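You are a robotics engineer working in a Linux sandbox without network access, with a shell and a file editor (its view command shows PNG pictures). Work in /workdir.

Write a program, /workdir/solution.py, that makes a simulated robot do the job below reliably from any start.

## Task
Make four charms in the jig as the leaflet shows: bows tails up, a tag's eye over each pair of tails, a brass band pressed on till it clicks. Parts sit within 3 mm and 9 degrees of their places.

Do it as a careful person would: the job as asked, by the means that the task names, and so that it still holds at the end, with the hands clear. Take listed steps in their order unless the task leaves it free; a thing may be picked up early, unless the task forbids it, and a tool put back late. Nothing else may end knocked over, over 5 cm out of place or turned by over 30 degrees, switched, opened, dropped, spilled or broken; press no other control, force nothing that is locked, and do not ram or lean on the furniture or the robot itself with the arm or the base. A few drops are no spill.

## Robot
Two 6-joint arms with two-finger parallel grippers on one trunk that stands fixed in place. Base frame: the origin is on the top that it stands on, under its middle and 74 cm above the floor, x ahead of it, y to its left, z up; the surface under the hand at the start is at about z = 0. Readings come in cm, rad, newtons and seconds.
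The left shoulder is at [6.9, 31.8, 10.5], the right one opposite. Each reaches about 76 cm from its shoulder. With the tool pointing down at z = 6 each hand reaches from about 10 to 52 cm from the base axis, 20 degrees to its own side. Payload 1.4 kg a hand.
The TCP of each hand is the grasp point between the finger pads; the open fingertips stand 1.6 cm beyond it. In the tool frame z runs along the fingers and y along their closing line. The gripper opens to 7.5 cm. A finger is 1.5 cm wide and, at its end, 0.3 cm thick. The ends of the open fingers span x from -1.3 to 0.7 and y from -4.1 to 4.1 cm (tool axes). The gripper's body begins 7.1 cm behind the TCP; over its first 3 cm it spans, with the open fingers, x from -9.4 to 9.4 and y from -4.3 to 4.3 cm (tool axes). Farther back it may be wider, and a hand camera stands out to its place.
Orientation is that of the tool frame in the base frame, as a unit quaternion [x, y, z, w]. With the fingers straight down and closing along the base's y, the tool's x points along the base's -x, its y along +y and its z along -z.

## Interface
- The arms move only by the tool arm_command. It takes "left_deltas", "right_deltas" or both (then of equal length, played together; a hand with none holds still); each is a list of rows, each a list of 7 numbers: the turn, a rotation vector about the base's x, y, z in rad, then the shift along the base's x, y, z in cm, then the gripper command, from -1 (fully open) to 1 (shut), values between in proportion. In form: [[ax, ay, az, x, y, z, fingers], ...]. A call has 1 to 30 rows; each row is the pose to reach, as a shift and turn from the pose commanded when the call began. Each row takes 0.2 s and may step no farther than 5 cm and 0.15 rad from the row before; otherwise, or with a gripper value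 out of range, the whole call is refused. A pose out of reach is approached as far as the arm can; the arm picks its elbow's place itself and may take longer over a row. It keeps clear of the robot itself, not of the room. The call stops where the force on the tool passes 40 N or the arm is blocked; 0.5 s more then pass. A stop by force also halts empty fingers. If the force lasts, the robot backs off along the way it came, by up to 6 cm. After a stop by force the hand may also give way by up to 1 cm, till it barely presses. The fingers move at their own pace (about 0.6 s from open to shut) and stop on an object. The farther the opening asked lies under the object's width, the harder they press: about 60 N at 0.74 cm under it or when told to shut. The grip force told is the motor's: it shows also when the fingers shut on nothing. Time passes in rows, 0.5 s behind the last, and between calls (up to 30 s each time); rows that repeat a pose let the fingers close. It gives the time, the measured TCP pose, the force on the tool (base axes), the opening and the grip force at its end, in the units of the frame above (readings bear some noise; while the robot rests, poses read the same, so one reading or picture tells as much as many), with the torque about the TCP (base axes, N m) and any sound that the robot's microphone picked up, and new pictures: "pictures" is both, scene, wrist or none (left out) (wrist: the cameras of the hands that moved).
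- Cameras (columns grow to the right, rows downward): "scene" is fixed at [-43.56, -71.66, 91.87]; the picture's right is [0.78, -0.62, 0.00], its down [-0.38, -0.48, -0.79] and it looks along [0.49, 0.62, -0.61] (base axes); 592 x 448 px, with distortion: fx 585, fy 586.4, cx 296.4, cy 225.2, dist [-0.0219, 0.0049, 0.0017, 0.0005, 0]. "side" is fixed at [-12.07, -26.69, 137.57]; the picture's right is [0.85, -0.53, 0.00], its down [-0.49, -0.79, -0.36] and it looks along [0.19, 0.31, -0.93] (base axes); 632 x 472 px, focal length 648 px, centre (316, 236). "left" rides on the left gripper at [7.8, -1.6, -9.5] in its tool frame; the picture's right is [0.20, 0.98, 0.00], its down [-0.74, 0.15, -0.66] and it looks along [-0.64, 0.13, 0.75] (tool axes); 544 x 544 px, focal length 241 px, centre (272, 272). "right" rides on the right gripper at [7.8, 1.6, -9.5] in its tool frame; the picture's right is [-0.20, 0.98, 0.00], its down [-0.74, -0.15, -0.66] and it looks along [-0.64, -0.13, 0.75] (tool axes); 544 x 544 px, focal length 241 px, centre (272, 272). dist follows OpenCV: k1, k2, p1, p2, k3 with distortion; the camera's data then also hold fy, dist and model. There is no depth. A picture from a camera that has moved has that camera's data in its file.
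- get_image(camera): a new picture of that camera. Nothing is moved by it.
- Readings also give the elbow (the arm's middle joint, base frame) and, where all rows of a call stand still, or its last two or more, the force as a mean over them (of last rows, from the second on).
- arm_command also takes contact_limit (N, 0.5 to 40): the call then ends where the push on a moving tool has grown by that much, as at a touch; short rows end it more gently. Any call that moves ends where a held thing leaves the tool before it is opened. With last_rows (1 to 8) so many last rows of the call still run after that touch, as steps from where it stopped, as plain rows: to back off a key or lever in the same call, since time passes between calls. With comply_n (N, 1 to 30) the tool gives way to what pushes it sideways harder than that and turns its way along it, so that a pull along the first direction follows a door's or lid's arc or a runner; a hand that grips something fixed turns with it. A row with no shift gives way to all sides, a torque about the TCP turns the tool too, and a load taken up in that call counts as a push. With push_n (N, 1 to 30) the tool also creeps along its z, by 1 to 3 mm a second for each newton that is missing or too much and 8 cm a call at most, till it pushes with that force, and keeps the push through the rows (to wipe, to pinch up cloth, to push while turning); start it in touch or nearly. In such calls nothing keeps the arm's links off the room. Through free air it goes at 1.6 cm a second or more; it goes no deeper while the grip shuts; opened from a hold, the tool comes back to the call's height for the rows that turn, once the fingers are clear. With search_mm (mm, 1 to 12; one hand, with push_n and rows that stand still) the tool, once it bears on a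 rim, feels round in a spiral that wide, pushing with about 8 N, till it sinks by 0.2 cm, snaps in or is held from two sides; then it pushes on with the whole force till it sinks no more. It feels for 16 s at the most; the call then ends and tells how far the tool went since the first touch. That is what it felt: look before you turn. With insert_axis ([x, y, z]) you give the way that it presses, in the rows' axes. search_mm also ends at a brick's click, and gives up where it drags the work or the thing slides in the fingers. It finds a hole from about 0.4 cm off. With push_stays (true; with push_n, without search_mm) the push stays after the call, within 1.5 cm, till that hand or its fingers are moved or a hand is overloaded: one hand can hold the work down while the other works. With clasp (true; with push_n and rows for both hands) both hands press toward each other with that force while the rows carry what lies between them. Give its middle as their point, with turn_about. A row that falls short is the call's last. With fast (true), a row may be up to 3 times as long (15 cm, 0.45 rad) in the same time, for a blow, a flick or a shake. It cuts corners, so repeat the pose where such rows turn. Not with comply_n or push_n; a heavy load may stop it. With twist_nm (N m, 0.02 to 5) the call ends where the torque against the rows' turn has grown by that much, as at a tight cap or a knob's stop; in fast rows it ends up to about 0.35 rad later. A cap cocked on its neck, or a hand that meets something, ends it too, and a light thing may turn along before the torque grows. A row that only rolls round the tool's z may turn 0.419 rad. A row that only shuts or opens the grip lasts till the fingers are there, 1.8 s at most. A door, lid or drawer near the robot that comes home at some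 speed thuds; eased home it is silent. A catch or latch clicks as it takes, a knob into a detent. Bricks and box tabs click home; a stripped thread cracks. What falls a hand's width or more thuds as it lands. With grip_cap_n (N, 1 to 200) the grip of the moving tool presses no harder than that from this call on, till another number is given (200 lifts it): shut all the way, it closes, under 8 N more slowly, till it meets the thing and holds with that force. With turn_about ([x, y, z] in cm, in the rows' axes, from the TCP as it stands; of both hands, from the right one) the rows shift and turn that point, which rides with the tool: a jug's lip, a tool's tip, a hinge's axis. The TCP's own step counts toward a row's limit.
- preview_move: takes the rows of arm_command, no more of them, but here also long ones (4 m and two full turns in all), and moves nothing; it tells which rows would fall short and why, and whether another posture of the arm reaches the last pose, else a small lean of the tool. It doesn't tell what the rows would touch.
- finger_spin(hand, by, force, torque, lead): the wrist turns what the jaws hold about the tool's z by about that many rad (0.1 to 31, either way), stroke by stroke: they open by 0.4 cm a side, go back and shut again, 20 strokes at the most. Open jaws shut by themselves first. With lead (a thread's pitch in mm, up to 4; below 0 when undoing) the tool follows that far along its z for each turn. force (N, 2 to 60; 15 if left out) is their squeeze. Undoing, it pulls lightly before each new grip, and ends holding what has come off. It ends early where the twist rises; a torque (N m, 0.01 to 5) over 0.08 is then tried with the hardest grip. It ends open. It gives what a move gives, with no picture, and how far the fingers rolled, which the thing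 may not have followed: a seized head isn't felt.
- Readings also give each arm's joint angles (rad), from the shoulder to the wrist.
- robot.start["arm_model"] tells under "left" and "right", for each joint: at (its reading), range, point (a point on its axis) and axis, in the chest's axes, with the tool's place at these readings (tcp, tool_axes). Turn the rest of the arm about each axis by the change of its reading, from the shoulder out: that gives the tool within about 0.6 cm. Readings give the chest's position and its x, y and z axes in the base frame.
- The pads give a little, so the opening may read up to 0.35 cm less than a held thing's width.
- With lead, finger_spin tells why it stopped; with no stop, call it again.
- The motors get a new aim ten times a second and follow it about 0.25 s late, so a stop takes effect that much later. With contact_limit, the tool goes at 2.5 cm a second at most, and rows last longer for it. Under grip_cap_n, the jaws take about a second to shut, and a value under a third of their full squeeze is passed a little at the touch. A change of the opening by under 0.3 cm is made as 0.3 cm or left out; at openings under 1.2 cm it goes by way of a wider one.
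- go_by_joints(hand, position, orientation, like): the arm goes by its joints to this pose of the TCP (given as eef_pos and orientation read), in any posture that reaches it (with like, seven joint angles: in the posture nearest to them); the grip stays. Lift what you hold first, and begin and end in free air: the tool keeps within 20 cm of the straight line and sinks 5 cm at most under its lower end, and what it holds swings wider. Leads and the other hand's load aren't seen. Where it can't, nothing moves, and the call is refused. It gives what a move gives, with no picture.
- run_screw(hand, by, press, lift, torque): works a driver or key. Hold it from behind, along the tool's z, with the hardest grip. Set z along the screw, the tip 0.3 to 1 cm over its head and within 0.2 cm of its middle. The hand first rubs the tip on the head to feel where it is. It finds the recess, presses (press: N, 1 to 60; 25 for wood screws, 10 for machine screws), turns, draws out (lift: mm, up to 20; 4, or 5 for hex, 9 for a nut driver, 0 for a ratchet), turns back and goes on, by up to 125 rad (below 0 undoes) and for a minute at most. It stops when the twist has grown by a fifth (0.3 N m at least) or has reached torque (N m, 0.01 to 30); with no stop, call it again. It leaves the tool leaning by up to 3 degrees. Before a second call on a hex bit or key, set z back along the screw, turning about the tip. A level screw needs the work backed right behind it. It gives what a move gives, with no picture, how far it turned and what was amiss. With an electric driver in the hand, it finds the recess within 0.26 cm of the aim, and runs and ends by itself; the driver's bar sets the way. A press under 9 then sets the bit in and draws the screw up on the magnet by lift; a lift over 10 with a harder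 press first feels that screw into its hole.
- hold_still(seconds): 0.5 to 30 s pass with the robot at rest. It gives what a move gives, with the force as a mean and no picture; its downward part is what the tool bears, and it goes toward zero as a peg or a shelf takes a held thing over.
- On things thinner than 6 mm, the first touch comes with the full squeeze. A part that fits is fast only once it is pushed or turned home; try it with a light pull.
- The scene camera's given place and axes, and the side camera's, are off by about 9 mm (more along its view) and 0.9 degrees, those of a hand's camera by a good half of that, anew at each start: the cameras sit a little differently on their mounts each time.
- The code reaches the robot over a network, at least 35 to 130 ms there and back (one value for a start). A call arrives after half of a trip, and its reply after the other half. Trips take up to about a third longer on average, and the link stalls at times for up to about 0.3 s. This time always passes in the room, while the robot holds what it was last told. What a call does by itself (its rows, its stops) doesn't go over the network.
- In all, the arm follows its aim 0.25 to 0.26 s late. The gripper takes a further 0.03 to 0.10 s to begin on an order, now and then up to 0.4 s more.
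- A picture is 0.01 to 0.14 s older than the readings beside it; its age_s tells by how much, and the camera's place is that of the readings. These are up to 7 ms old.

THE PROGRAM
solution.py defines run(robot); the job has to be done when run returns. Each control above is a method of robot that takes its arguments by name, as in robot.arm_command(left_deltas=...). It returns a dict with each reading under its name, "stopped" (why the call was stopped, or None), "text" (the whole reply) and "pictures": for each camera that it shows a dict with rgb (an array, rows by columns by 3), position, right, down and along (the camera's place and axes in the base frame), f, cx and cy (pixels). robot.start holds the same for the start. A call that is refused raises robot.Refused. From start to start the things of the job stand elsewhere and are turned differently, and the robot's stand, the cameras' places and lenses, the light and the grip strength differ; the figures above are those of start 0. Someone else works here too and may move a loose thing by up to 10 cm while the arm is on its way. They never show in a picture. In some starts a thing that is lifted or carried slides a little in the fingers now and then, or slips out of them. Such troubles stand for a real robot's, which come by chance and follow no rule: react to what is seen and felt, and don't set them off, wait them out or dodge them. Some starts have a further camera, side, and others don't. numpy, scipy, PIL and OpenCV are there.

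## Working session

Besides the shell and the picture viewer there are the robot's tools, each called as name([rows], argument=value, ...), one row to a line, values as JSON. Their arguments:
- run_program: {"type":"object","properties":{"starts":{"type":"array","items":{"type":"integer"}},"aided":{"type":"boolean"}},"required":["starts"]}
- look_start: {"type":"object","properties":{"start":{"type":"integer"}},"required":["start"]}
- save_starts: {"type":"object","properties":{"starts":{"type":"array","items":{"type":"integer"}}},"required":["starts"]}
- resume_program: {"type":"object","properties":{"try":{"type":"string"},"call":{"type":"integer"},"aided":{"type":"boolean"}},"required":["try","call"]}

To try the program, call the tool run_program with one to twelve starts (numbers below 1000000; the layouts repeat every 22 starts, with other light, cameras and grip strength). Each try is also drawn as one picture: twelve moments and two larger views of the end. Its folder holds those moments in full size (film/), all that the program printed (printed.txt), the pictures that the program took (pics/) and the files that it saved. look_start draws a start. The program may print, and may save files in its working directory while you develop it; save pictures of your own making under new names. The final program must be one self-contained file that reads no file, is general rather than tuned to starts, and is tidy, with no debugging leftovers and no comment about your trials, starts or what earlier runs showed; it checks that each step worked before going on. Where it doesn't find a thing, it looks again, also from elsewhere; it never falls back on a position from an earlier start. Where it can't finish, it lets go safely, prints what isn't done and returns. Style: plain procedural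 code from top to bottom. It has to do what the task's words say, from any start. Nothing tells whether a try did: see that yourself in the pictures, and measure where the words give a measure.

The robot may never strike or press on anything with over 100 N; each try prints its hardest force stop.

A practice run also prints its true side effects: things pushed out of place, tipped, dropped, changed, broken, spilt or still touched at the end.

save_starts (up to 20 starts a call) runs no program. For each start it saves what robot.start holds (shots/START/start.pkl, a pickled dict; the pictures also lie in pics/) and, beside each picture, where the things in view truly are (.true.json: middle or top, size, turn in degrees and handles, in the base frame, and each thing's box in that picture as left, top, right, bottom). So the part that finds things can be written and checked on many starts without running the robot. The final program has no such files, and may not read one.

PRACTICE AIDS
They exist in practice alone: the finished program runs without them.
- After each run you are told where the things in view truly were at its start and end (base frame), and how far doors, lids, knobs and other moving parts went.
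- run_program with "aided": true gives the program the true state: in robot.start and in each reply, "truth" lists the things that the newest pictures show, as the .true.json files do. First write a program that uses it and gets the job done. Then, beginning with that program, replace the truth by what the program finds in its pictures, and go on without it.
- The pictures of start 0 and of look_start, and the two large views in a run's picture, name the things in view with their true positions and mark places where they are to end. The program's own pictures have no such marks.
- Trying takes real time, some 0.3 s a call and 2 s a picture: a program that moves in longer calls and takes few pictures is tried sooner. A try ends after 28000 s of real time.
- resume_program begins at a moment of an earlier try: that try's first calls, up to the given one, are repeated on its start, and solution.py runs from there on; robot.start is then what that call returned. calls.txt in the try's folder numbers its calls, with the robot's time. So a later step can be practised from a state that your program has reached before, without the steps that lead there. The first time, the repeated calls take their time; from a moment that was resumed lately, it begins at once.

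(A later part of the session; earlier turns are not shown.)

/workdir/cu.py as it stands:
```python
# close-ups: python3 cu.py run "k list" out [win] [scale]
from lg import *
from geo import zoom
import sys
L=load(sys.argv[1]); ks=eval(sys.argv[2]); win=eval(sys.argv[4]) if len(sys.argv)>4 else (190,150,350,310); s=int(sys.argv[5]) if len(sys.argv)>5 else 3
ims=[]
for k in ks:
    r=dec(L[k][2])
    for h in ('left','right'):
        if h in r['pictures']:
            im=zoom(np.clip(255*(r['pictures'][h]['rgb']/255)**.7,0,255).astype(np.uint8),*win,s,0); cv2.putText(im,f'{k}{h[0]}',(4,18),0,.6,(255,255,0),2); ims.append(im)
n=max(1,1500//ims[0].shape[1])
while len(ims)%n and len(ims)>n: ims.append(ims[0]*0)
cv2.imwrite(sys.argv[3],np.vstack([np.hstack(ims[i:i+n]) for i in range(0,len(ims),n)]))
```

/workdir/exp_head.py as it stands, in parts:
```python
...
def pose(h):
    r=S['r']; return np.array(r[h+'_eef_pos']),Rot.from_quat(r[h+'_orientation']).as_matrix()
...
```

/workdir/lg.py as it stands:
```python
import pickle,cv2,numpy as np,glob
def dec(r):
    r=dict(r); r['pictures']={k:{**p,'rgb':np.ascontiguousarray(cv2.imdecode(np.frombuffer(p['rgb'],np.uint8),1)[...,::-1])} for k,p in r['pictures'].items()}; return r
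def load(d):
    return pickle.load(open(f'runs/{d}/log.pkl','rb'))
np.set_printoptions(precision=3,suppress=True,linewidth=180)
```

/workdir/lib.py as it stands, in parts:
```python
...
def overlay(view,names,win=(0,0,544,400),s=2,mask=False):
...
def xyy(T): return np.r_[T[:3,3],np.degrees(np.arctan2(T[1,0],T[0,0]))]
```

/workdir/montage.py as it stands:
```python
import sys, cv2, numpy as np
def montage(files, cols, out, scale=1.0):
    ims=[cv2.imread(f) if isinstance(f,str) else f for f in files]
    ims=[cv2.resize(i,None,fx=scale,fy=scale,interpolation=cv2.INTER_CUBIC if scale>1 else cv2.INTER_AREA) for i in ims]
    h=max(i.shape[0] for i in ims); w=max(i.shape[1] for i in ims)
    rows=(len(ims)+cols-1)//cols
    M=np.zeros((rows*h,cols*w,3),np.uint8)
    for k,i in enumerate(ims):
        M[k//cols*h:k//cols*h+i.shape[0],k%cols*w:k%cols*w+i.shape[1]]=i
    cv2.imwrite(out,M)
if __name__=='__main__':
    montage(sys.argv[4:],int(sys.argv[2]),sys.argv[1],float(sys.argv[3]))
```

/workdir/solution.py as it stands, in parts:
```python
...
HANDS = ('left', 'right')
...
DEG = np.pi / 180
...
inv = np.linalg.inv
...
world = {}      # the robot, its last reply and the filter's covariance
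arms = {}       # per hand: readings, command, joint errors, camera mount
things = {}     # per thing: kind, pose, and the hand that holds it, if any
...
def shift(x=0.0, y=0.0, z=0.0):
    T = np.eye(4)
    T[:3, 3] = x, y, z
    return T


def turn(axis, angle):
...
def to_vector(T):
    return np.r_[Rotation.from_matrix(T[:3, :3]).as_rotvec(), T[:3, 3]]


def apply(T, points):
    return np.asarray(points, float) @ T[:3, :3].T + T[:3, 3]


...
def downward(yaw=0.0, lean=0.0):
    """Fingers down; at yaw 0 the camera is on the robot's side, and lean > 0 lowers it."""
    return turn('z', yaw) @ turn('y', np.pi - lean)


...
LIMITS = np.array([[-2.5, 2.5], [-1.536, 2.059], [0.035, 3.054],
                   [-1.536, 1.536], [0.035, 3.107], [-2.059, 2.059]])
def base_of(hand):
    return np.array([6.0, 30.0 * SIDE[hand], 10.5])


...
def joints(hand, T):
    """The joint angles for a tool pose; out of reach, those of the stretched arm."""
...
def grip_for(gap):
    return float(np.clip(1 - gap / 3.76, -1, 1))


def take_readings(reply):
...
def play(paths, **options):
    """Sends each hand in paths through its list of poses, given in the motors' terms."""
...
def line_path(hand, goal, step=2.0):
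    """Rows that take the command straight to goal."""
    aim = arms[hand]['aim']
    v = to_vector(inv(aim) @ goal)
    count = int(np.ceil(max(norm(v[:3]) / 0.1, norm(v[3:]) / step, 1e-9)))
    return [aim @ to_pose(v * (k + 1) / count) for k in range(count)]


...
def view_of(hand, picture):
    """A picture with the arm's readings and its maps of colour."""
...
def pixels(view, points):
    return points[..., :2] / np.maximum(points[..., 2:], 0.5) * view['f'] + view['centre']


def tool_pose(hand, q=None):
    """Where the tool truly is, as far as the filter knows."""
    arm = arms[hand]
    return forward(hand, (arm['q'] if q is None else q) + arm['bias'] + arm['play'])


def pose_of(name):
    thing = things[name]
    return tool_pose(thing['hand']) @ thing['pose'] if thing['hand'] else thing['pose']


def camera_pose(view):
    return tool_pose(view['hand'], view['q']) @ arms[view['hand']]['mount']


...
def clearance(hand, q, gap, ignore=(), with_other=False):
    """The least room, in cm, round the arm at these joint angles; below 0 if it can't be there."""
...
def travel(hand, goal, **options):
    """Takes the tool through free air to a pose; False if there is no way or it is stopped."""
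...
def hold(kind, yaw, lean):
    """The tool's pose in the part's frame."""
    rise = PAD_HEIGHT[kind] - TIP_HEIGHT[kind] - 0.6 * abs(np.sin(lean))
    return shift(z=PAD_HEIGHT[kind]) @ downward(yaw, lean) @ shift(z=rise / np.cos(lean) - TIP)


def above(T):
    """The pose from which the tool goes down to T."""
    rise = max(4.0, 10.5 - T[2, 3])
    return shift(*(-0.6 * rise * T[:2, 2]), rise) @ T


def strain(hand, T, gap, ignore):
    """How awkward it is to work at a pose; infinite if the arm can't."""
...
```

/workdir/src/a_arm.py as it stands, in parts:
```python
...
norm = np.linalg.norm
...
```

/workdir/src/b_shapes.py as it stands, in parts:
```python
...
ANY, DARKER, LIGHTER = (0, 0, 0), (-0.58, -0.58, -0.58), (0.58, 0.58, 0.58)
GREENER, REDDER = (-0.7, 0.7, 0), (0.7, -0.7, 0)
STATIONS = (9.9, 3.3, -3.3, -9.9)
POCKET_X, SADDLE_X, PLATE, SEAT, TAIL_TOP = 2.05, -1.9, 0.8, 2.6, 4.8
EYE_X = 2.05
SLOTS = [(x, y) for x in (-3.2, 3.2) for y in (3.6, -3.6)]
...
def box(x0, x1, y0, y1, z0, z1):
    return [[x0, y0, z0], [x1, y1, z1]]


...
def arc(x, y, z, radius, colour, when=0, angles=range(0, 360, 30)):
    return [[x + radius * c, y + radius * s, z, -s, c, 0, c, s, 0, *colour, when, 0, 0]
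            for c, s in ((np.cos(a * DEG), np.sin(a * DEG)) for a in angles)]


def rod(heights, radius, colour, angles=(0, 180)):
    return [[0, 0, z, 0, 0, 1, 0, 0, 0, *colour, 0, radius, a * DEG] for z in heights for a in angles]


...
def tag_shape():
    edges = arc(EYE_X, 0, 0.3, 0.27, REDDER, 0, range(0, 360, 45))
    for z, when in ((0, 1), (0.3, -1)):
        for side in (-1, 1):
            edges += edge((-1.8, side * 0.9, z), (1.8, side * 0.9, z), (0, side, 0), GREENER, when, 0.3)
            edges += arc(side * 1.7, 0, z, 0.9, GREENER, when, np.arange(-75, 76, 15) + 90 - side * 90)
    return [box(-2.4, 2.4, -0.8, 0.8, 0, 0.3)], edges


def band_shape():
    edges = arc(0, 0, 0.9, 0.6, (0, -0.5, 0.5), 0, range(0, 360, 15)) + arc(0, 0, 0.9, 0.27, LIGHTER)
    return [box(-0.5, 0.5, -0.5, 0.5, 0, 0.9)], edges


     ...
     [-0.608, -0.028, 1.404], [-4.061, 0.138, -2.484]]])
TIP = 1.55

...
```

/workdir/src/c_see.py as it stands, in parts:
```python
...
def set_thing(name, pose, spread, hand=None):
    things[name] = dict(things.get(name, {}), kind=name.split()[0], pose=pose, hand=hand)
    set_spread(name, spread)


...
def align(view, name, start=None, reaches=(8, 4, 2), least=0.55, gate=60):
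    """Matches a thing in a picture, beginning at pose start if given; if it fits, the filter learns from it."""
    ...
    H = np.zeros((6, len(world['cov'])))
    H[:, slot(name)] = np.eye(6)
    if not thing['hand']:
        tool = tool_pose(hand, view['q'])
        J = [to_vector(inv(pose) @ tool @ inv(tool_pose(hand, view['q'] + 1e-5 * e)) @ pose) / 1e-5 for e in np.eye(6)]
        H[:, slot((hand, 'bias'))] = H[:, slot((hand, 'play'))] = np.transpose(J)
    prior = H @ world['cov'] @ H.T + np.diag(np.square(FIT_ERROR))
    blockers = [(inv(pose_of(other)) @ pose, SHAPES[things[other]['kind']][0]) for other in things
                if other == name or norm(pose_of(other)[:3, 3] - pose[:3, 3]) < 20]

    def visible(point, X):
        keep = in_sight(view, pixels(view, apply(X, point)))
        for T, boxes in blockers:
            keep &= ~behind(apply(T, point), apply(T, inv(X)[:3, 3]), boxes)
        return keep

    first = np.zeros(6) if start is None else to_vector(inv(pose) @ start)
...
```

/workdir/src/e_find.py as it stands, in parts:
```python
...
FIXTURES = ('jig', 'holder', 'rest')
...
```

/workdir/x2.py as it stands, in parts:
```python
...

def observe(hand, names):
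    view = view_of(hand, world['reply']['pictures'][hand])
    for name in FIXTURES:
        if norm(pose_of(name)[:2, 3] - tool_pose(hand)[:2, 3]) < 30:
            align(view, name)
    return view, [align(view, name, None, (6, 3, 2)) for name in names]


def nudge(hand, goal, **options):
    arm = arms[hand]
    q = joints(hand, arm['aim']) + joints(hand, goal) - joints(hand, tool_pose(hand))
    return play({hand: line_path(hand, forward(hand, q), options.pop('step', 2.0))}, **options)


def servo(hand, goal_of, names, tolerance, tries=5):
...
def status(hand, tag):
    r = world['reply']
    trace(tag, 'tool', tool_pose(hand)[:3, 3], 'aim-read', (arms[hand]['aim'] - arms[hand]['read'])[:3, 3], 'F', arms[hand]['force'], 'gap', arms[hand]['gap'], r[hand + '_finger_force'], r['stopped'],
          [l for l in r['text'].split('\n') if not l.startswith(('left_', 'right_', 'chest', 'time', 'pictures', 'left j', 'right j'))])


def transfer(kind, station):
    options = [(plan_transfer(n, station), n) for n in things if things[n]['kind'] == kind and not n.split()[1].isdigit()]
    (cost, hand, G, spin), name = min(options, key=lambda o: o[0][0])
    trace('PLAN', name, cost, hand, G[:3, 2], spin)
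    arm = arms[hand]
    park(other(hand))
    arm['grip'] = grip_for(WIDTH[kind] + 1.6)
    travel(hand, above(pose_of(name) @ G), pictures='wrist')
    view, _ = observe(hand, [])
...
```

```bash
cd /workdir && cat > dev.py <<'E'


# ---- development recorder
import pickle as _pickle, time as _time, traceback as _tb, copy as _copy
_run = run
def _snap():
    return _pickle.dumps((things, arms, {k: v for k, v in world.items() if k not in ('robot', 'reply', 'view', 'views')}))
class _Rec:
    def __init__(s, robot):
        s._r = robot; s.start = robot.start; s.Refused = robot.Refused; s.log = []; s.states = []; s._put('start', {}, robot.start)
    def _put(s, name, kw, r):
        d = dict(r)
        d['pictures'] = {k: {a: (cv2.imencode('.png', b[..., ::-1], [cv2.IMWRITE_PNG_COMPRESSION, 1])[1].tobytes() if a == 'rgb' else b) for a, b in p.items()} for k, p in (r.get('pictures') or {}).items()}
        s.log.append((name, kw, d))
    def __getattr__(s, name):
        f = getattr(s._r, name)
        def g(**kw):
            state = _snap(); r = f(**kw); s.states.append(state); s._put(name, kw, r); world['n'] = len(s.log) - 1; return r
        return g
def run(robot):
    rec = _Rec(robot); t0 = _time.time()
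    try: _run(rec)
    except Exception: print(_tb.format_exc())
    rec.states.append(_snap())
    print('calls', len(rec.log), 'real', round(_time.time() - t0), 'cpu', round(_time.process_time()))
    _pickle.dump(rec.log, open('log.pkl', 'wb')); _pickle.dump(rec.states, open('states.pkl', 'wb'))
E
cat > replay.py <<'E'
# re-runs a try's own program (or another) against its logged replies, to get states.pkl / trace
import sys,os,pickle
from lg import *
d=sys.argv[1]; L=load(d)
src=open(f'runs/{d}/solution.py').read().split('# ---- development recorder')[0] if len(sys.argv)<3 else open(sys.argv[2]).read().split('# ---- development recorder')[0]
class R:
    class Refused(Exception): pass
    def __init__(s): s.start=dec(L[0][2]); s.k=0
    def __getattr__(s,n):
        def g(**kw): s.k+=1; return dec(L[s.k][2])
        return g
dev=open('dev.py').read(); os.makedirs('/tmp/rp',exist_ok=True); os.chdir('/tmp/rp'); G={}
exec(compile(src+dev,'prog','exec'),G); G['run'](R())
if len(sys.argv)<3: os.system(f'cp states.pkl /workdir/runs/{d}/')
E
python3 replay.py 008_start0 | tail -3
cat >> lib.py <<'E'
class Try:
    def __init__(s,d): s.L=load(d); s.S=pickle.load(open(f'runs/{d}/states.pkl','rb'))
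    def at(s,k,before=False,hand=None):
        """state after the program has digested reply k (or before), and the view of reply k"""
        t,a,w=pickle.loads(s.S[k-1 if before else k]); things.clear(); things.update(t); arms.clear(); arms.update(a); world.clear(); world.update(w)
        r=dec(s.L[k][2])
        if 'time' in r: take_readings(r)
        hs=[h for h in HANDS if h in r['pictures'] and hand in (None,h)]
        return view_of(hs[0],r['pictures'][hs[0]]) if hs else None
def sheet(ims,out,n=3):
    ims=list(ims)
    while len(ims)%n and len(ims)>n: ims.append(ims[0]*0)
    cv2.imwrite(out,np.vstack([np.hstack(ims[i:i+n]) for i in range(0,len(ims),n)]))
def around(view,p,h):
    u=pixels(view,apply(inv(camera_pose(view)),p)); u=np.clip(np.rint(u).astype(int),h,544-h); return (u[0]-h,u[1]-h,u[0]+h,u[1]+h)
E
python3 - <<'E'
from lib import *
T=Try('008_start0'); ims=[]
for k,n in ((34,'tag berth0'),(41,'tag berth0'),(53,'tag 0'),(57,'band found2'),(60,'band found2'),(64,'band found2'),(69,'band found2'),(84,'band 0'),(30,'bow 0')):
    v=T.at(k); h=42 if 'tag' in n else 21 if 'band' in n else 42
    ims.append(overlay(v,[n],around(v,pose_of(n)[:3,3]+[0,0,.5],h),504//(2*h)))
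sheet(ims,'v/a.png')
E
```

```text
82 eased tool [26.526 24.489  5.064] aim-read [-0.19 -0.09 -0.35] F [ 0.8 -0.1  3.6] gap 1.1 60.2 None []
85 RESULT band 0 [-0.001 -0.002  0.262 -0.067 -0.066  0.001]
calls 87 real 11 cpu 11
```

View /workdir/v/a.png

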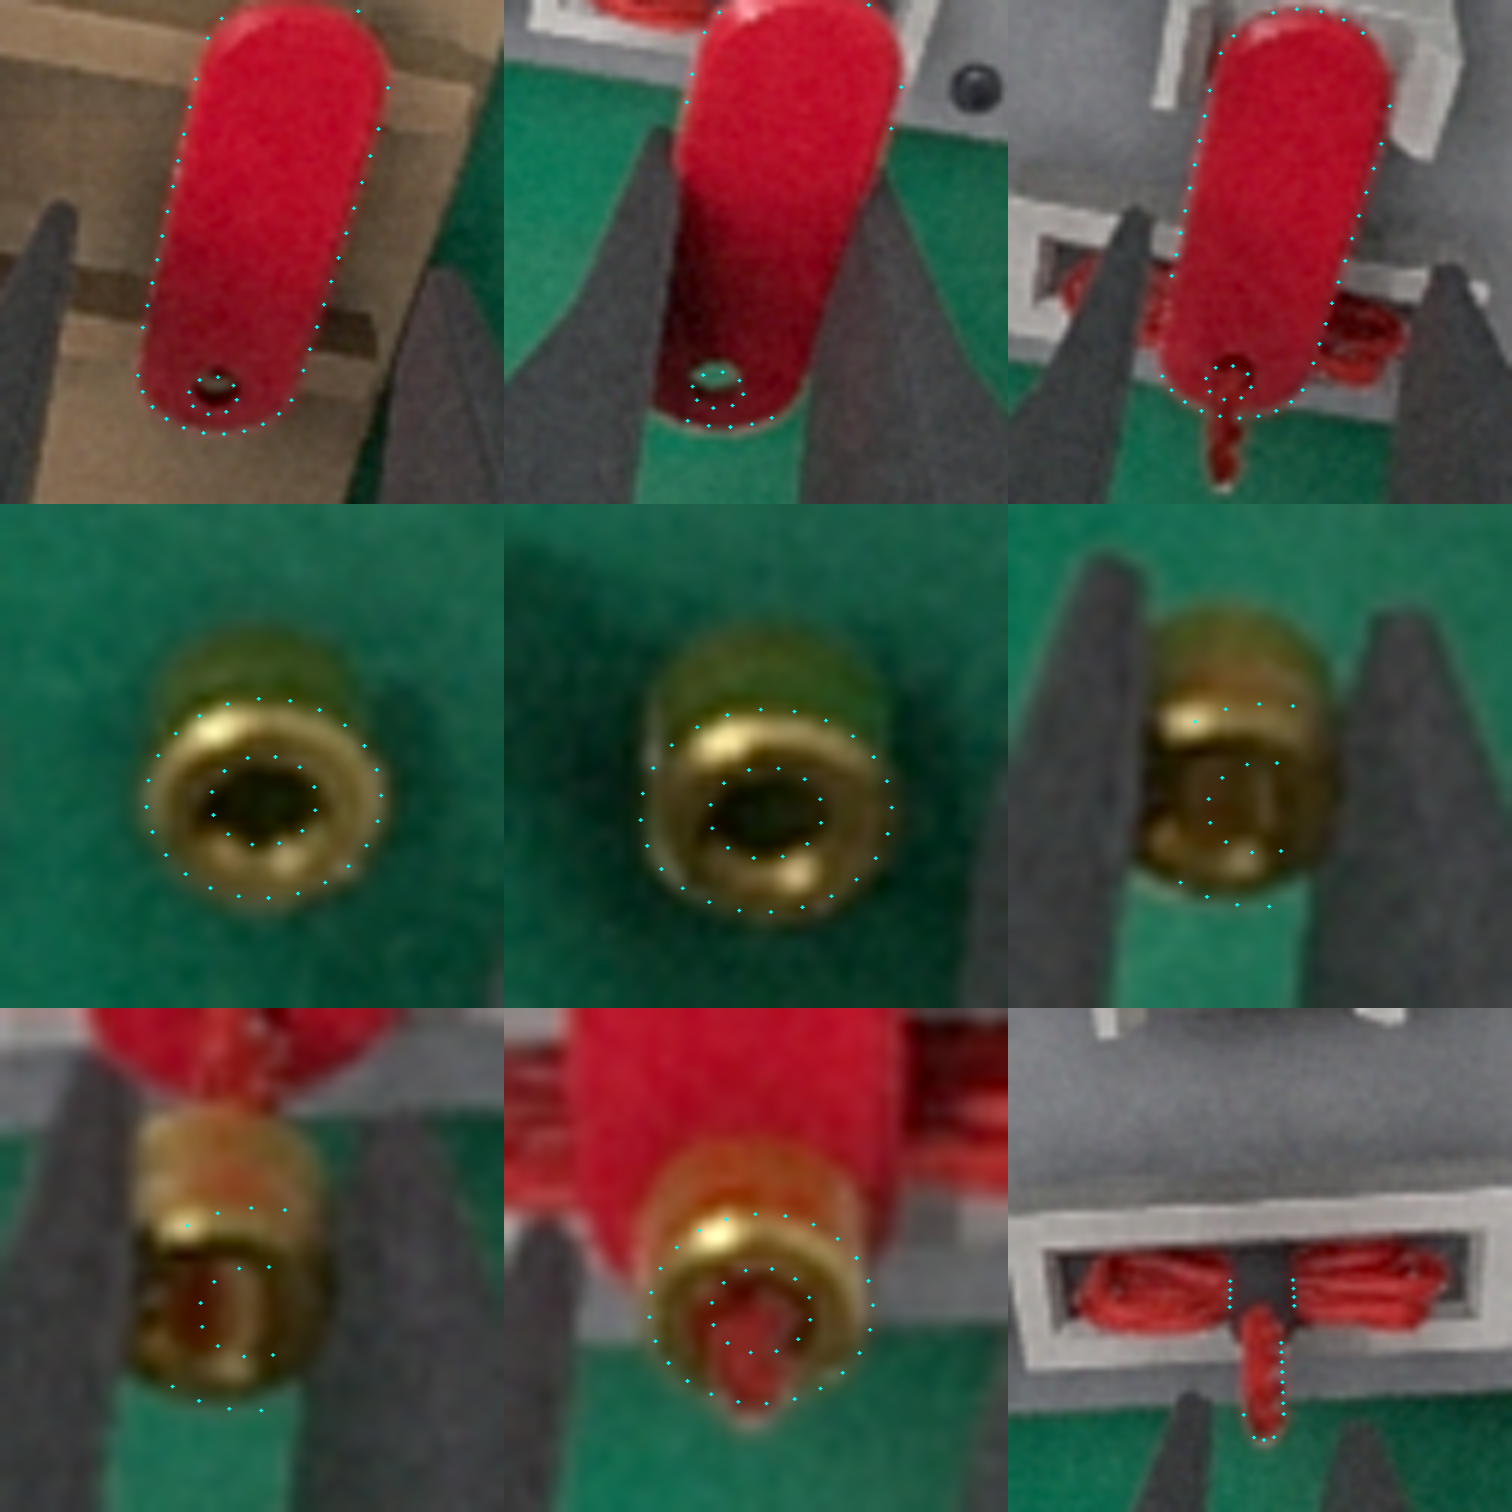

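```bash
cd /workdir && cat > mk.py <<'E'
# builds solution.py: python3 mk.py [extra.py] [try call]   (try call: embeds that moment's state for resume_program)
import sys,glob,pickle,base64
a=sys.argv[1:]; extra=open(a.pop(0)).read() if a and a[0].endswith('.py') else ''
s=''.join(open(f).read() for f in sorted(glob.glob('src/*.py')))
s+='''

_tf = open('trace.txt', 'w')
np.set_printoptions(precision=3, suppress=True, linewidth=200)
def trace(*a):
    print(world.get('n'), *a, file=_tf, flush=True)
    if a[0].isupper(): print(world.get('n'), *a)
'''+extra
if a:
    st=pickle.load(open(f'runs/{a[0]}/states.pkl','rb'))[int(a[1])]
    s+=f'''
def begin(robot):
    import pickle, base64
    t, a, w = pickle.loads(base64.b64decode({base64.b64encode(st)!r}))
    things.update(t); arms.update(a); world.update(w, robot=robot); take_readings(robot.start)
def survey(): return True
'''
s+=open('dev.py').read()
compile(s,'solution.py','exec'); open('solution.py','w').write(s)
E
python3 - <<'E'
s=open('x2.py').read()
s=s[s.index('def observe'):s.index('def transfer')]
s+='''
def run(robot):
    begin(robot)
    hand='left'; arm=arms[hand]
    arm['aim']=arm['read']; arms['right']['aim']=arms['right']['read']
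    out=[]
    for r in (6,8,10,12,14,17):
        for yaw in (0,45,90,-90):
            for lean in (-40,-25,-10,0,15):
                T=shift(*base_of(hand)[:2],4.5)@turn('z',0.3)@shift(x=r)@downward(yaw*DEG,lean*DEG)
                q=joints(hand,T)
                if (q<LIMITS[:,0]).any() or (q>LIMITS[:,1]).any(): continue
                row=[*map(float,to_vector(T@inv(arm['aim']))[:3]),*map(float,(T-arm['aim'])[:3,3]),0.5]
                rep=robot.preview_move(left_deltas=[row])
                keep=dict(things); things.clear(); c=clearance(hand,q,2); things.update(keep)
                trace('pv',r,yaw,lean,round(c,2),rep['text'].replace('\\n',' | ')[:260])
    arm['grip']=grip_for(2.0)
    spot=lambda z: pose_of('jig')@shift(7.5,5,z)@downward(0,0)
    travel(hand,spot(8),pictures='wrist'); observe(hand,[])
    servo(hand,lambda: spot(2.6),[],0.2,2)
    for k in range(6):
        play({hand: line_path(hand, shift(z=-0.4) @ arm['aim'], 0.2)}, pictures='wrist'); observe(hand, []); status(hand, 'TOUCH')
    nudge(hand,spot(10))
    for name,yaw,cap in (('bow slot3',0,12),('bow slot2',90,25),('bow slot1',45,6)):
        G=hold('bow',yaw*DEG,0)
        if not np.isfinite(strain(hand,pose_of(name)@G,2,[name])): G=hold('bow',(yaw+180)*DEG,0)
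        arm['grip']=grip_for(1.6)
        travel(hand, above(pose_of(name) @ G), pictures='wrist'); observe(hand,[name])
        servo(hand, lambda: shift(z=1.5) @ pose_of(name) @ G, [name], 0.15,2)
        servo(hand, lambda: pose_of(name) @ G, [name], 0.1, 2)
        arm['grip']=1.0
        play({hand:[arm['aim']]},pictures='wrist',grip_cap_n=cap); status(hand,'CLOSED'); observe(hand,[])
        nudge(hand, shift(z=3) @ tool_pose(hand), step=0.7, pictures='wrist'); observe(hand, []); status(hand, 'LIFTED')
        nudge(hand, shift(z=5) @ tool_pose(hand), step=2, pictures='wrist'); observe(hand, [])
        servo(hand, lambda: shift(z=1.2) @ pose_of(name) @ G, [], 0.1,3)
        servo(hand, lambda: pose_of(name) @ G, [], 0.1,1)
        arm['grip']=grip_for(1.6); play({hand:[arm['aim']]},pictures='wrist'); observe(hand,[])
        nudge(hand, above(tool_pose(hand)))
'''
open('x3.py','w').write(s)
E
python3 mk.py x3.py 008_start0 10
```

```text
(no output)
```

resume_program(try="008_start0", call=10, aided=true)

```text
start 0: the program ran to its end; ended at 98 s after 172 calls; force stops 0; side effects: none; picture: runs/009_start0/film.png
truly, at the start (base frame, cm): stiff-tailed bow middle [15.5, 41.3, 2.8], turned -50.0 degrees; blank tag middle [17.6, -4.5, 2.0], turned -32.0 degrees; stiff-tailed bow middle [20.0, 35.8, 2.8], turned -50.0 degrees; blank tag middle [15.3, -8.3, 2.0], turned -32.0 degrees; stiff-tailed bow middle [20.4, 45.4, 2.8], turned -50.0 degrees; blank tag middle [12.9, -12.0, 2.0], turned -32.0 degrees; stiff-tailed bow middle [25.0, 39.9, 2.8], turned -50.0 degrees; blank tag middle [10.6, -15.7, 2.0], turned -32.0 degrees; brass crimp band middle [33.8, -7.3, 0.5], turned 39.0 degrees; brass crimp band middle [26.2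, -7.4, 1.3], turned -97.0 degrees; brass crimp band middle [39.4, 14.2, 0.5], turned 19.0 degrees; brass crimp band middle [37.3, 3.7, 0.5], turned 178.0 degrees; bow holder middle [20.2, 40.6, 0.8], turned -50.0 degrees; box of crimp bands middle [63.6, -29.0, 4.0], turned -96.0 degrees; tag rest middle [16.7, -11.7, 0.9], turned -122.0 degrees
truly, at the end (base frame, cm): stiff-tailed bow middle [15.5, 41.3, 2.8], turned -50.0 degrees; blank tag middle [17.6, -4.5, 2.0], turned -32.0 degrees; stiff-tailed bow middle [20.1, 35.7, 2.8], turned -49.0 degrees; blank tag middle [15.3, -8.3, 2.0], turned -32.0 degrees; stiff-tailed bow middle [20.5, 45.4, 2.8], turned -50.0 degrees; blank tag middle [12.9, -12.0, 2.0], turned -32.0 degrees; stiff-tailed bow middle [25.0, 39.9, 2.8], turned -50.0 degrees; blank tag middle [10.6, -15.7, 2.0], turned -32.0 degrees; brass crimp band middle [39.4, 14.2, 0.5], turned 19.0 degrees; bow holder middle [20.2, 40.6, 0.8], turned -50.0 degrees; leaflet middle [53.8, 19.2, 13.3], turned -83.0 degrees; tag rest middle [16.7, -11.7, 0.9], turned -122.0 degrees; dish middle [27.1, -86.0, 1.3], turned 0.0 degrees
124 TOUCH tool [31.98  19.447  2.09 ] aim-read [-0.122  0.064 -0.464] F [ 0.  -0.7  0.6] gap 1.96 0.0 None []
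125 TOUCH tool [31.995 19.434  1.711] aim-read [-0.102  0.094 -0.454] F [-3.6  2.2 -0.4] gap 1.96 0.0 None []
126 TOUCH tool [32.032 19.45   1.606] aim-read [-0.192  0.034 -0.754] F [ 1.3 -0.4  3.5] gap 1.98 0.2 None []
127 TOUCH tool [32.037 19.431  1.603] aim-read [-0.182  0.044 -1.134] F [ 2.2 -1.1  7.9] gap 1.96 0.0 None []
128 TOUCH tool [32.036 19.426  1.605] aim-read [-0.172  0.064 -1.524] F [1.6 1.  9.8] gap 1.96 0.1 None []
129 TOUCH tool [32.033 19.434  1.604] aim-read [-0.172  0.054 -1.904] F [ 0.7  0.  11.4] gap 1.96 0.1 None []
136 CLOSED tool [24.712 39.382  4.374] aim-read [-0.216 -0.145 -0.211] F [-0.4  0.  -0.1] gap 0.23 14.2 None []
137 LIFTED tool [24.663 39.364  7.027] aim-read [-0.106 -0.089  0.059] F [-1.   0.2 -1.8] gap 0.23 14.3 None []
150 CLOSED tool [20.292 44.806  4.403] aim-read [-0.16  -0.005 -0.34 ] F [ 0.5  0.3 -0.7] gap 0.22 25.8 None []
151 LIFTED tool [20.289 44.735  6.994] aim-read [-0.088  0.049  0.032] F [ 0.9 -0.9 -1. ] gap 0.22 26.6 None []
164 CLOSED tool [19.899 35.181  4.457] aim-read [-0.01  -0.135 -0.325] F [ 0.5  0.5 -0.2] gap 0.2 60.0 None []
165 LIFTED tool [20.093 35.081  7.005] aim-read [-0.181  0.034  0.095] F [-1.6  0.5 -1.7] gap 0.25 9.9 None []
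calls 173 real 385 cpu 4
```

```bash
cd /workdir && grep " pv " runs/009_start0/trace.txt | cut -c1-230 | awk 'NR<4' ; grep " pv " runs/009_start0/trace.txt | python3 -c "
import sys,re
for l in sys.stdin:
    p=l.split(); t=' '.join(p[6:]); 
    print(*p[2:6], 'OK' if 'short' not in t or 'no row' in t.lower() else t[:110], end=' ;; ')
" | cut -c1-6000; python3 - <<'E'
from lib import *
T=Try('009_start0')
for k in (135,136,137,138,143,149,150,151,152,157,163,164,165,166,171):
    T.at(k); print(k,xyy(tool_pose('left')),[(t['centre'],t['yaw'],t['tilt']) for t in T.L[k][2].get('truth',[]) if np.hypot(*(np.array(t['centre'][:2])-T.L[k][2]['left_eef_pos'][:2]))<4 and 'stiff' in t['name']])
E
python3 cu.py 009_start0 "[135,137,138,149,151,152,163,165,166]" v/a.png "(220,190,330,300)" 4
```

```text
1 pv 6 0 -40 -2.4 left hand would fall short: row 1 (row 1: the arm would meet the robot's body; short by 4.6 cm and 0.192 rad; no clear posture reaches the last pose from here; it does with the tool turned by [0.384, 0.122, -0.33
2 pv 6 0 -25 -5.25 left hand would fall short: row 1 (row 1: the arm would meet the robot's body; short by 6.2 cm and 0.209 rad; no clear posture reaches the last pose from here; it does with the tool turned by [0.454, 0.14, -0.20
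3 pv 6 0 -10 -4.87 left hand would fall short: row 1 (row 1: the arm would meet the robot's body; short by 7.6 cm and 0.192 rad; no clear posture reaches the last pose from here)
6 0 -40 -2.4 left hand would fall short: row 1 (row 1: the arm would meet the robot's body; short by 4.6 cm and 0.192 rad;  ;; 6 0 -25 -5.25 left hand would fall short: row 1 (row 1: the arm would meet the robot's body; short by 6.2 cm and 0.209 rad;  ;; 6 0 -10 -4.87 left hand would fall short: row 1 (row 1: the arm would meet the robot's body; short by 7.6 cm and 0.192 rad;  ;; 6 0 0 -5.18 left hand would fall short: row 1 (row 1: the arm would meet the robot's body; short by 8.5 cm and 0.175 rad;  ;; 6 0 15 -4.86 left hand would fall short: row 1 (row 1: the arm would meet the robot's body; short by 10.4 cm and 0.175 rad; ;; 6 45 -40 -1.19 left hand would fall short: row 1 (row 1: the arm would meet the robot's body; short by 4.7 cm and 0.192 rad;  ;; 6 45 -25 -2.04 left hand would fall short: row 1 (row 1: the arm would meet the robot's body; short by 4.6 cm and 0.157 rad;  ;; 6 45 -10 -2.05 left hand would fall short: row 1 (row 1: the arm would meet the robot's body; short by 4.7 cm and 0.122 rad;  ;; 6 45 0 -2.9 left hand would fall short: row 1 (row 1: the arm would meet the robot's body; short by 4.7 cm and 0.087 rad;  ;; 6 45 15 -4.85 left hand would fall short: row 1 (row 1: the arm would meet the robot's body; short by 4.5 cm and 0.07 rad; n ;; 6 90 -40 -1.98 left hand would fall short: row 1 (row 1: the arm would meet the robot's body; short by 6.0 cm and 0.349 rad;  ;; 6 90 -25 -2.93 left hand would fall short: row 1 (row 1: the arm would meet the robot's body; short by 6.2 cm and 0.332 rad;  ;; 6 90 -10 -3.59 left hand would fall short: row 1 (row 1: the arm would meet the robot's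 body; short by 6.7 cm and 0.332 rad;  ;; 6 90 0 -4.25 left hand would fall short: row 1 (row 1: the arm would meet the robot's body; short by 6.9 cm and 0.314 rad;  ;; 6 90 15 -4.82 left hand would fall short: row 1 (row 1: the arm would meet the robot's body; short by 7.1 cm and 0.314 rad;  ;; 6 -90 -40 -3.49 left hand would fall short: row 1 (row 1: the arm would meet the robot's body; short by 7.7 cm and 0.663 rad;  ;; 6 -90 -25 -2.93 left hand would fall short: row 1 (row 1: the arm would meet the robot's body; short by 7.8 cm and 0.646 rad;  ;; 6 -90 -10 -3.59 left hand would fall short: row 1 (row 1: the arm would meet the robot's body; short by 8.0 cm and 0.628 rad;  ;; 6 -90 0 -4.25 left hand would fall short: row 1 (row 1: the arm would meet the robot's body; short by 8.1 cm and 0.646 rad;  ;; 6 -90 15 -4.82 left hand would fall short: row 1 (row 1: the arm would meet the robot's body; short by 8.1 cm and 0.646 rad;  ;; 8 0 -40 -0.51 left hand would fall short: row 1 (row 1: the arm would meet the robot's body; short by 0.5 cm and 0.017 rad;  ;; 8 0 -25 -3.69 left hand would fall short: row 1 (row 1: the arm would meet the robot's body; short by 3.9 cm and 0.14 rad; n ;; 8 0 -10 -5.72 left hand would fall short: row 1 (row 1: the arm would meet the robot's body; short by 6.0 cm and 0.157 rad;  ;; 8 0 0 -4.45 left hand would fall short: row 1 (row 1: the arm would meet the robot's body; short by 7.3 cm and 0.157 rad;  ;; 8 0 15 -4.58 left hand would fall short: row 1 (row 1: the arm would meet the robot's body; short by 9.4 cm and 0.175 rad;  ;; 8 45 -40 0.66 OK ;; 8 45 -25 -0.67 left hand would fall short: row 1 (row 1: the arm would meet the robot's body; short by 0.8 cm and 0.017 rad;  ;; 8 45 -10 -0.61 left hand would fall short: row 1 (row 1: the arm would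 meet the robot's body; short by 0.9 cm and 0.017 rad;  ;; 8 45 0 -1.1 left hand would fall short: row 1 (row 1: the arm would meet the robot's body; short by 1.9 cm and 0.035 rad;  ;; 8 45 15 -2.98 left hand would fall short: row 1 (row 1: the arm would meet the robot's body; short by 3.0 cm and 0.052 rad;  ;; 8 90 -40 -0.56 left hand would fall short: row 1 (row 1: the arm would meet the robot's body; short by 4.3 cm and 0.244 rad;  ;; 8 90 -25 -1.62 left hand would fall short: row 1 (row 1: the arm would meet the robot's body; short by 4.8 cm and 0.262 rad;  ;; 8 90 -10 -2.32 left hand would fall short: row 1 (row 1: the arm would meet the robot's body; short by 5.4 cm and 0.279 rad;  ;; 8 90 0 -2.93 left hand would fall short: row 1 (row 1: the arm would meet the robot's body; short by 5.5 cm and 0.262 rad;  ;; 8 90 15 -3.19 left hand would fall short: row 1 (row 1: the arm would meet the robot's body; short by 5.9 cm and 0.279 rad;  ;; 8 -90 -40 -1.81 left hand would fall short: row 1 (row 1: the arm would meet the robot's body; short by 5.8 cm and 0.506 rad;  ;; 8 -90 -25 -1.62 left hand would fall short: row 1 (row 1: the arm would meet the robot's body; short by 6.1 cm and 0.524 rad;  ;; 8 -90 -10 -2.32 left hand would fall short: row 1 (row 1: the arm would meet the robot's body; short by 6.2 cm and 0.524 rad;  ;; 8 -90 0 -2.93 left hand would fall short: row 1 (row 1: the arm would meet the robot's body; short by 6.4 cm and 0.541 rad;  ;; 8 -90 15 -3.19 left hand would fall short: row 1 (row 1: the arm would meet the robot's body; short by 6.4 cm and 0.524 rad;  ;; 10 0 -40 1.44 OK ;; 10 0 -25 -1.84 left hand would fall short: row 1 (row 1: the arm would meet the robot's body; short by 0.5 cm and 0.017 rad;  ;; 10 0 -10 -4.71 left hand would fall short: row 1 (row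 1: the arm would meet the robot's body; short by 4.1 cm and 0.105 rad;  ;; 10 0 0 -5.06 left hand would fall short: row 1 (row 1: the arm would meet the robot's body; short by 6.0 cm and 0.14 rad; n ;; 10 0 15 -4.06 left hand would fall short: row 1 (row 1: the arm would meet the robot's body; short by 8.4 cm and 0.157 rad;  ;; 10 45 -40 2.56 OK ;; 10 45 -25 0.95 OK ;; 10 45 -10 0.42 OK ;; 10 45 0 0.63 OK ;; 10 45 15 -1.31 left hand would fall short: row 1 (row 1: the arm would meet the robot's body; short by 1.4 cm and 0.017 rad;  ;; 10 90 -40 0.82 left hand would fall short: row 1 (row 1: the arm would meet the robot's body; short by 2.3 cm and 0.157 rad;  ;; 10 90 -25 -0.12 left hand would fall short: row 1 (row 1: the arm would meet the robot's body; short by
135 [  24.704   39.422    4.505 -140.8  ] [([25.0, 39.9, 2.8], -50.0, 0)]
136 [  24.712   39.414    4.377 -140.927] [([25.0, 39.8, 2.8], -50.0, 0)]
137 [  24.663   39.364    7.027 -140.862] [([24.9, 39.8, 5.5], -50.0, 1)]
138 [  24.727   39.322   12.026 -140.907] [([24.9, 39.8, 10.6], -50.0, 1)]
143 [  24.697   39.375    4.724 -140.964] [([25.0, 39.9, 2.8], -50.0, 0)]
149 [ 20.282  44.806   4.413 -50.732] [([20.4, 45.4, 2.8], -50.0, 0)]
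150 [ 20.313  44.81    4.392 -50.678] [([20.4, 45.4, 2.8], -50.0, 3)]
151 [ 20.289  44.735   6.994 -50.739] [([20.4, 45.3, 5.4], -50.0, 3)]
152 [ 20.42   44.753  12.038 -50.789] [([20.4, 45.4, 10.5], -50.0, 3)]
157 [ 20.419  44.811   4.573 -51.054] [([20.5, 45.4, 2.8], -50.0, 0)]
163 [ 19.879  35.141   4.487 -95.829] [([20.0, 35.8, 2.8], -50.0, 0)]
164 [ 19.918  35.191   4.446 -95.708] [([20.1, 35.8, 2.8], -42.0, 1)]
165 [ 20.093  35.081   7.005 -95.555] [([20.2, 35.7, 5.4], -42.0, 1)]
166 [ 20.095  35.015  12.047 -95.64 ] [([20.2, 35.6, 10.4], -42.0, 1)]
171 [ 20.015  35.219   4.636 -96.183] [([20.1, 35.7, 2.8], -48.0, 0)]
```

View /workdir/v/a.png

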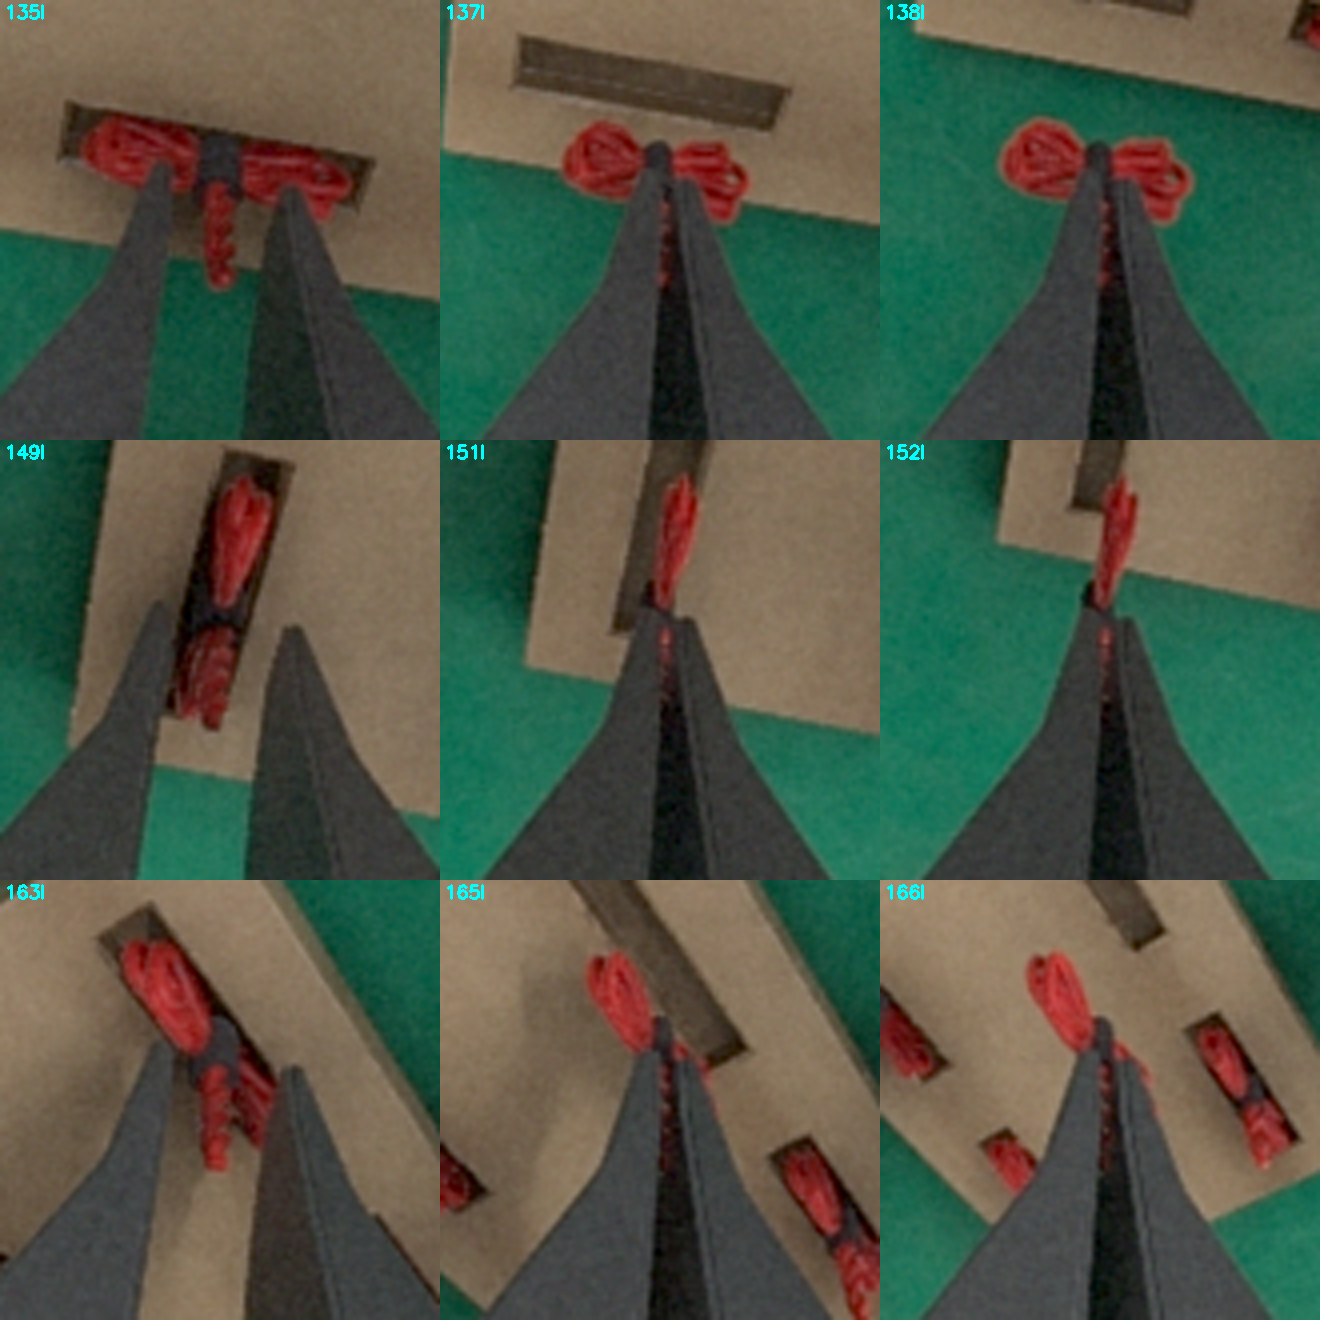

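```bash
cd /workdir && grep " pv " runs/009_start0/trace.txt | python3 -c "
import sys,re
for l in sys.stdin:
    p=l.split(); t=' '.join(p[6:]); ok='would fall short' not in t
    c=float(p[5])
    if (c>0)!=ok or (ok and c<0.7): print(*p[2:6], 'OK' if ok else t[43:260])
"; grep " pv " runs/009_start0/trace.txt | tail -1
```

```text
8 45 -40 0.66 OK
10 45 -10 0.42 OK
10 45 0 0.63 OK
10 90 -40 0.82 he arm would meet the robot's body; short by 2.3 cm and 0.157 rad; no clear posture reaches the last pose from here; it does with the tool turned by [-0.122, 0.384, -0.332] rad about the base axes)
12 0 -25 0.08 OK
12 45 15 0.52 OK
12 90 -25 1.53 he arm would meet the robot's body; short by 1.0 cm and 0.052 rad; no clear posture reaches the last pose from here; it does with the tool turned by [-0.227, 0.105, -0.07] rad about the base axes)
12 90 -10 0.97 he arm would meet the robot's body; short by 1.7 cm and 0.087 rad; no clear posture reaches the last pose from here; it does with the tool turned by [-0.227, 0.122, -0.035] rad about the base axes)
12 90 0 0.53 he arm would meet the robot's body; short by 2.0 cm and 0.105 rad; no clear posture reaches the last pose from here; it does with the tool turned by [-0.227, 0.122, 0.0] rad about the base axes)
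12 90 15 0.36 he arm would meet the robot's body; short by 2.4 cm and 0.122 rad; no clear posture reaches the last pose from here; it does with the tool turned by [-0.227, 0.122, 0.052] rad about the base axes)
12 -90 -25 1.53 he arm would meet the robot's body; short by 0.9 cm and 0.087 rad; no clear posture reaches the last pose from here; it does with the tool turned by [-0.07, 0.227, 0.105] rad about the base axes)
12 -90 -10 0.97 he arm would meet the robot's body; short by 1.6 cm and 0.14 rad; no clear posture reaches the last pose from here; it does with the tool turned by [-0.07, 0.244, 0.035] rad about the base axes)
12 -90 0 0.53 he arm would meet the robot's body; short by 1.8 cm and 0.157 rad; no clear posture reaches the last pose from here; it does with the tool turned by [-0.07, 0.244, 0.0] rad about the base axes)
12 -90 15 0.36 he arm would meet the robot's body; short by 1.9 cm and 0.175 rad; no clear posture reaches the last pose from here; it does with the tool turned by [-0.07, 0.244, -0.07] rad about the base axes)
14 0 -10 -1.07 OK
17 0 0 0.17 OK
120 pv 17 -90 15 2.87 every row is in reach
```

```bash
cd /workdir && python3 - <<'E'
s=open('src/b_shapes.py').read()
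s=s.replace("""    edges = arc(EYE_X, 0, 0.3, 0.27, REDDER, 0, range(0, 360, 45))
""","""    edges = []
""")
s=s.replace("""    edges = arc(0, 0, 0.9, 0.6, (0, -0.5, 0.5), 0, range(0, 360, 15)) + arc(0, 0, 0.9, 0.27, LIGHTER)
    return [box(-0.5, 0.5, -0.5, 0.5, 0, 0.9)], edges""","""    edges = rod((0.3, 0.5, 0.7), 0.6, BLUER)
    for z, when in ((0.06, 1), (0.94, -1)):
        edges += arc(0, 0, z, 0.59, BLUER, when, range(0, 360, 15))
    return [box(-0.55, 0.55, -0.55, 0.55, 0, 0.95)], edges""")
s=s.replace("GREENER, REDDER = (-0.7, 0.7, 0), (0.7, -0.7, 0)","GREENER, REDDER, BLUER = (-0.7, 0.7, 0), (0.7, -0.7, 0), (0, -0.45, 0.9)")
s=s.replace("EYE_X = 2.05","EYE_X = 1.9").replace("TIP = 1.55","TIP = 1.6")
open('src/b_shapes.py','w').write(s)
s=open('src/c_see.py').read()
s=s.replace("if other == name or norm(pose_of(other)[:3, 3] - pose[:3, 3]) < 20]","if norm(pose_of(other)[:3, 3] - pose[:3, 3]) < 20 and (other != name or name in FIXTURES)]")
open('src/c_see.py','w').write(s)
E
python3 - <<'E'
from lib import *
T=Try('008_start0'); ims=[]
for k,n in ((32,'tag berth0'),(34,'tag berth0'),(37,'tag berth0'),(38,'tag berth0'),(41,'tag berth0'),(45,'tag berth0'),(53,'tag 0'),(64,'tag 0')):
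    v=T.at(k)
    P=pose_of(n) ; 
    if things[n]['hand']: set_thing(n,inv(hold('tag',0,0)),(.02,.02,.02,.15,.1,.15),'left')
    else: set_thing(n,P,(.001,.001,.03,.2,.2,.05))
    align(v,n)
    X=inv(camera_pose(v))@pose_of(n)
    xs=np.arange(1.4,2.4,.02); uv=pixels(v,apply(X,np.c_[xs,0*xs,0*xs+.15])).astype(np.float32)
    r=cv2.remap(v['red'],uv[None,:,0],uv[None,:,1],cv2.INTER_CUBIC)[0]; w=np.maximum(r.max()-r-.5*(r.max()-r.min()),0); print('   eye',(w*xs).sum()/w.sum(), r.min(),r.max())
for k,n in ((55,'band found2'),(56,'band found2'),(57,'band found2'),(60,'band found2'),(61,'band found2'),(62,'band found2'),(64,'band found2'),(66,'band found2'),(69,'band found2'),(71,'band found2'),(84,'band 0'),(85,'band 0')):
    v=T.at(k); h=21
    if things[n]['hand']: set_thing(n,inv(hold('band',0,0)),(.01,.01,.001,.15,.03,.03),'left')
    else: set_thing(n,pose_of(n),(.001,.001,.001,.2,.2,.01))
    align(v,n)
    ims.append(overlay(v,[n],around(v,pose_of(n)[:3,3]+[0,0,.5],h),8))
sheet(ims,'v/a.png',4)
E
```

```text
align tag berth0 44 1.0 2.5 [-0.     0.001  0.001  0.08   0.005 -0.079] [0.002 0.003 0.005 0.022 0.007 0.044]
   eye 1.8806149548235613 0.3798346 0.6837047
align tag berth0 44 1.0 5.6 [-0.     0.001  0.004  0.126  0.02  -0.118] [0.002 0.003 0.004 0.022 0.008 0.035]
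   eye 1.972960352228148 0.13153729 0.65169257
align tag berth0 44 0.98 7.8 [-0.     0.002 -0.001  0.153  0.022 -0.139] [0.002 0.003 0.004 0.022 0.008 0.031]
   eye 1.973844594990482 0.2331678 0.64924586
align tag berth0 19 1.0 3.7 [ 0.003  0.035  0.002  0.108  0.029 -0.008] [0.019 0.01  0.01  0.042 0.019 0.067]
   eye 2.042127009771763 0.08404324 0.56309724
align tag berth0 19 1.0 1.1 [0.004 0.014 0.001 0.104 0.026 0.035] [0.019 0.011 0.009 0.042 0.02  0.067]
   eye 1.9103857969490108 -0.23633891 0.6639004
align tag berth0 19 1.0 1.4 [0.005 0.017 0.002 0.105 0.027 0.031] [0.019 0.011 0.009 0.041 0.019 0.067]
   eye 1.9487377998389017 -0.10603344 0.63826394
align tag 0 39 1.0 0.4 [ 0.     0.     0.001  0.013  0.008 -0.031] [0.002 0.003 0.005 0.023 0.007 0.034]
   eye 2.0441494980291135 0.55865526 0.76040614
align tag 0 42 1.0 1.4 [-0.     0.001 -0.    -0.015  0.017 -0.061] [0.002 0.003 0.005 0.017 0.006 0.041]
   eye 2.1865174980560123 0.5939697 0.76196957
align band found2 30 0.67 0.4 [-0.    -0.001  0.     0.115 -0.024 -0.06 ] [0.004 0.005 0.006 0.047 0.022 0.118]
align band found2 30 0.77 3.9 [-0.    -0.001  0.     0.175 -0.025 -0.201] [0.005 0.005 0.006 0.047 0.019 0.083]
align band found2 30 0.7 5.5 [-0.    -0.002  0.     0.154 -0.045 -0.199] [0.005 0.005 0.006 0.045 0.016 0.072]
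align band found2 30 0.63 1.1 [-0.001 -0.001  0.001  0.119  0.084 -0.063] [0.005 0.005 0.006 0.042 0.016 0.06 ]
align band found2 9 0.89 4.6 [ 0.002  0.    -0.     0.277 -0.032 -0.013] [0.01  0.01  0.002 0.022 0.017 0.03 ]
align band found2 9 1.0 4.0 [ 0.001  0.    -0.     0.284 -0.016 -0.012] [0.01  0.01  0.002 0.022 0.018 0.03 ]
align band found2 9 1.0 4.2 [ 0.001  0.    -0.     0.296 -0.016 -0.011] [0.01  0.01  0.002 0.022 0.017 0.03 ]
align band found2 9 1.0 5.6 [ 0.002 -0.    -0.     0.301 -0.036 -0.014] [0.01  0.01  0.002 0.022 0.017 0.03 ]
align band found2 9 0.67 2.4 [-0.001  0.001 -0.     0.212  0.016  0.011] [0.01  0.01  0.002 0.024 0.022 0.03 ]
align band found2 9 0.78 1.5 [-0.     0.001  0.     0.129  0.01   0.026] [0.01  0.01  0.002 0.023 0.021 0.03 ]
align band 0 27 0.56 0.3 [-0.    -0.    -0.    -0.011 -0.076 -0.008] [0.002 0.003 0.003 0.017 0.011 0.021]
align band 0 27 0.59 0.2 [-0.    -0.    -0.     0.057 -0.055 -0.004] [0.002 0.003 0.003 0.018 0.012 0.022]
```

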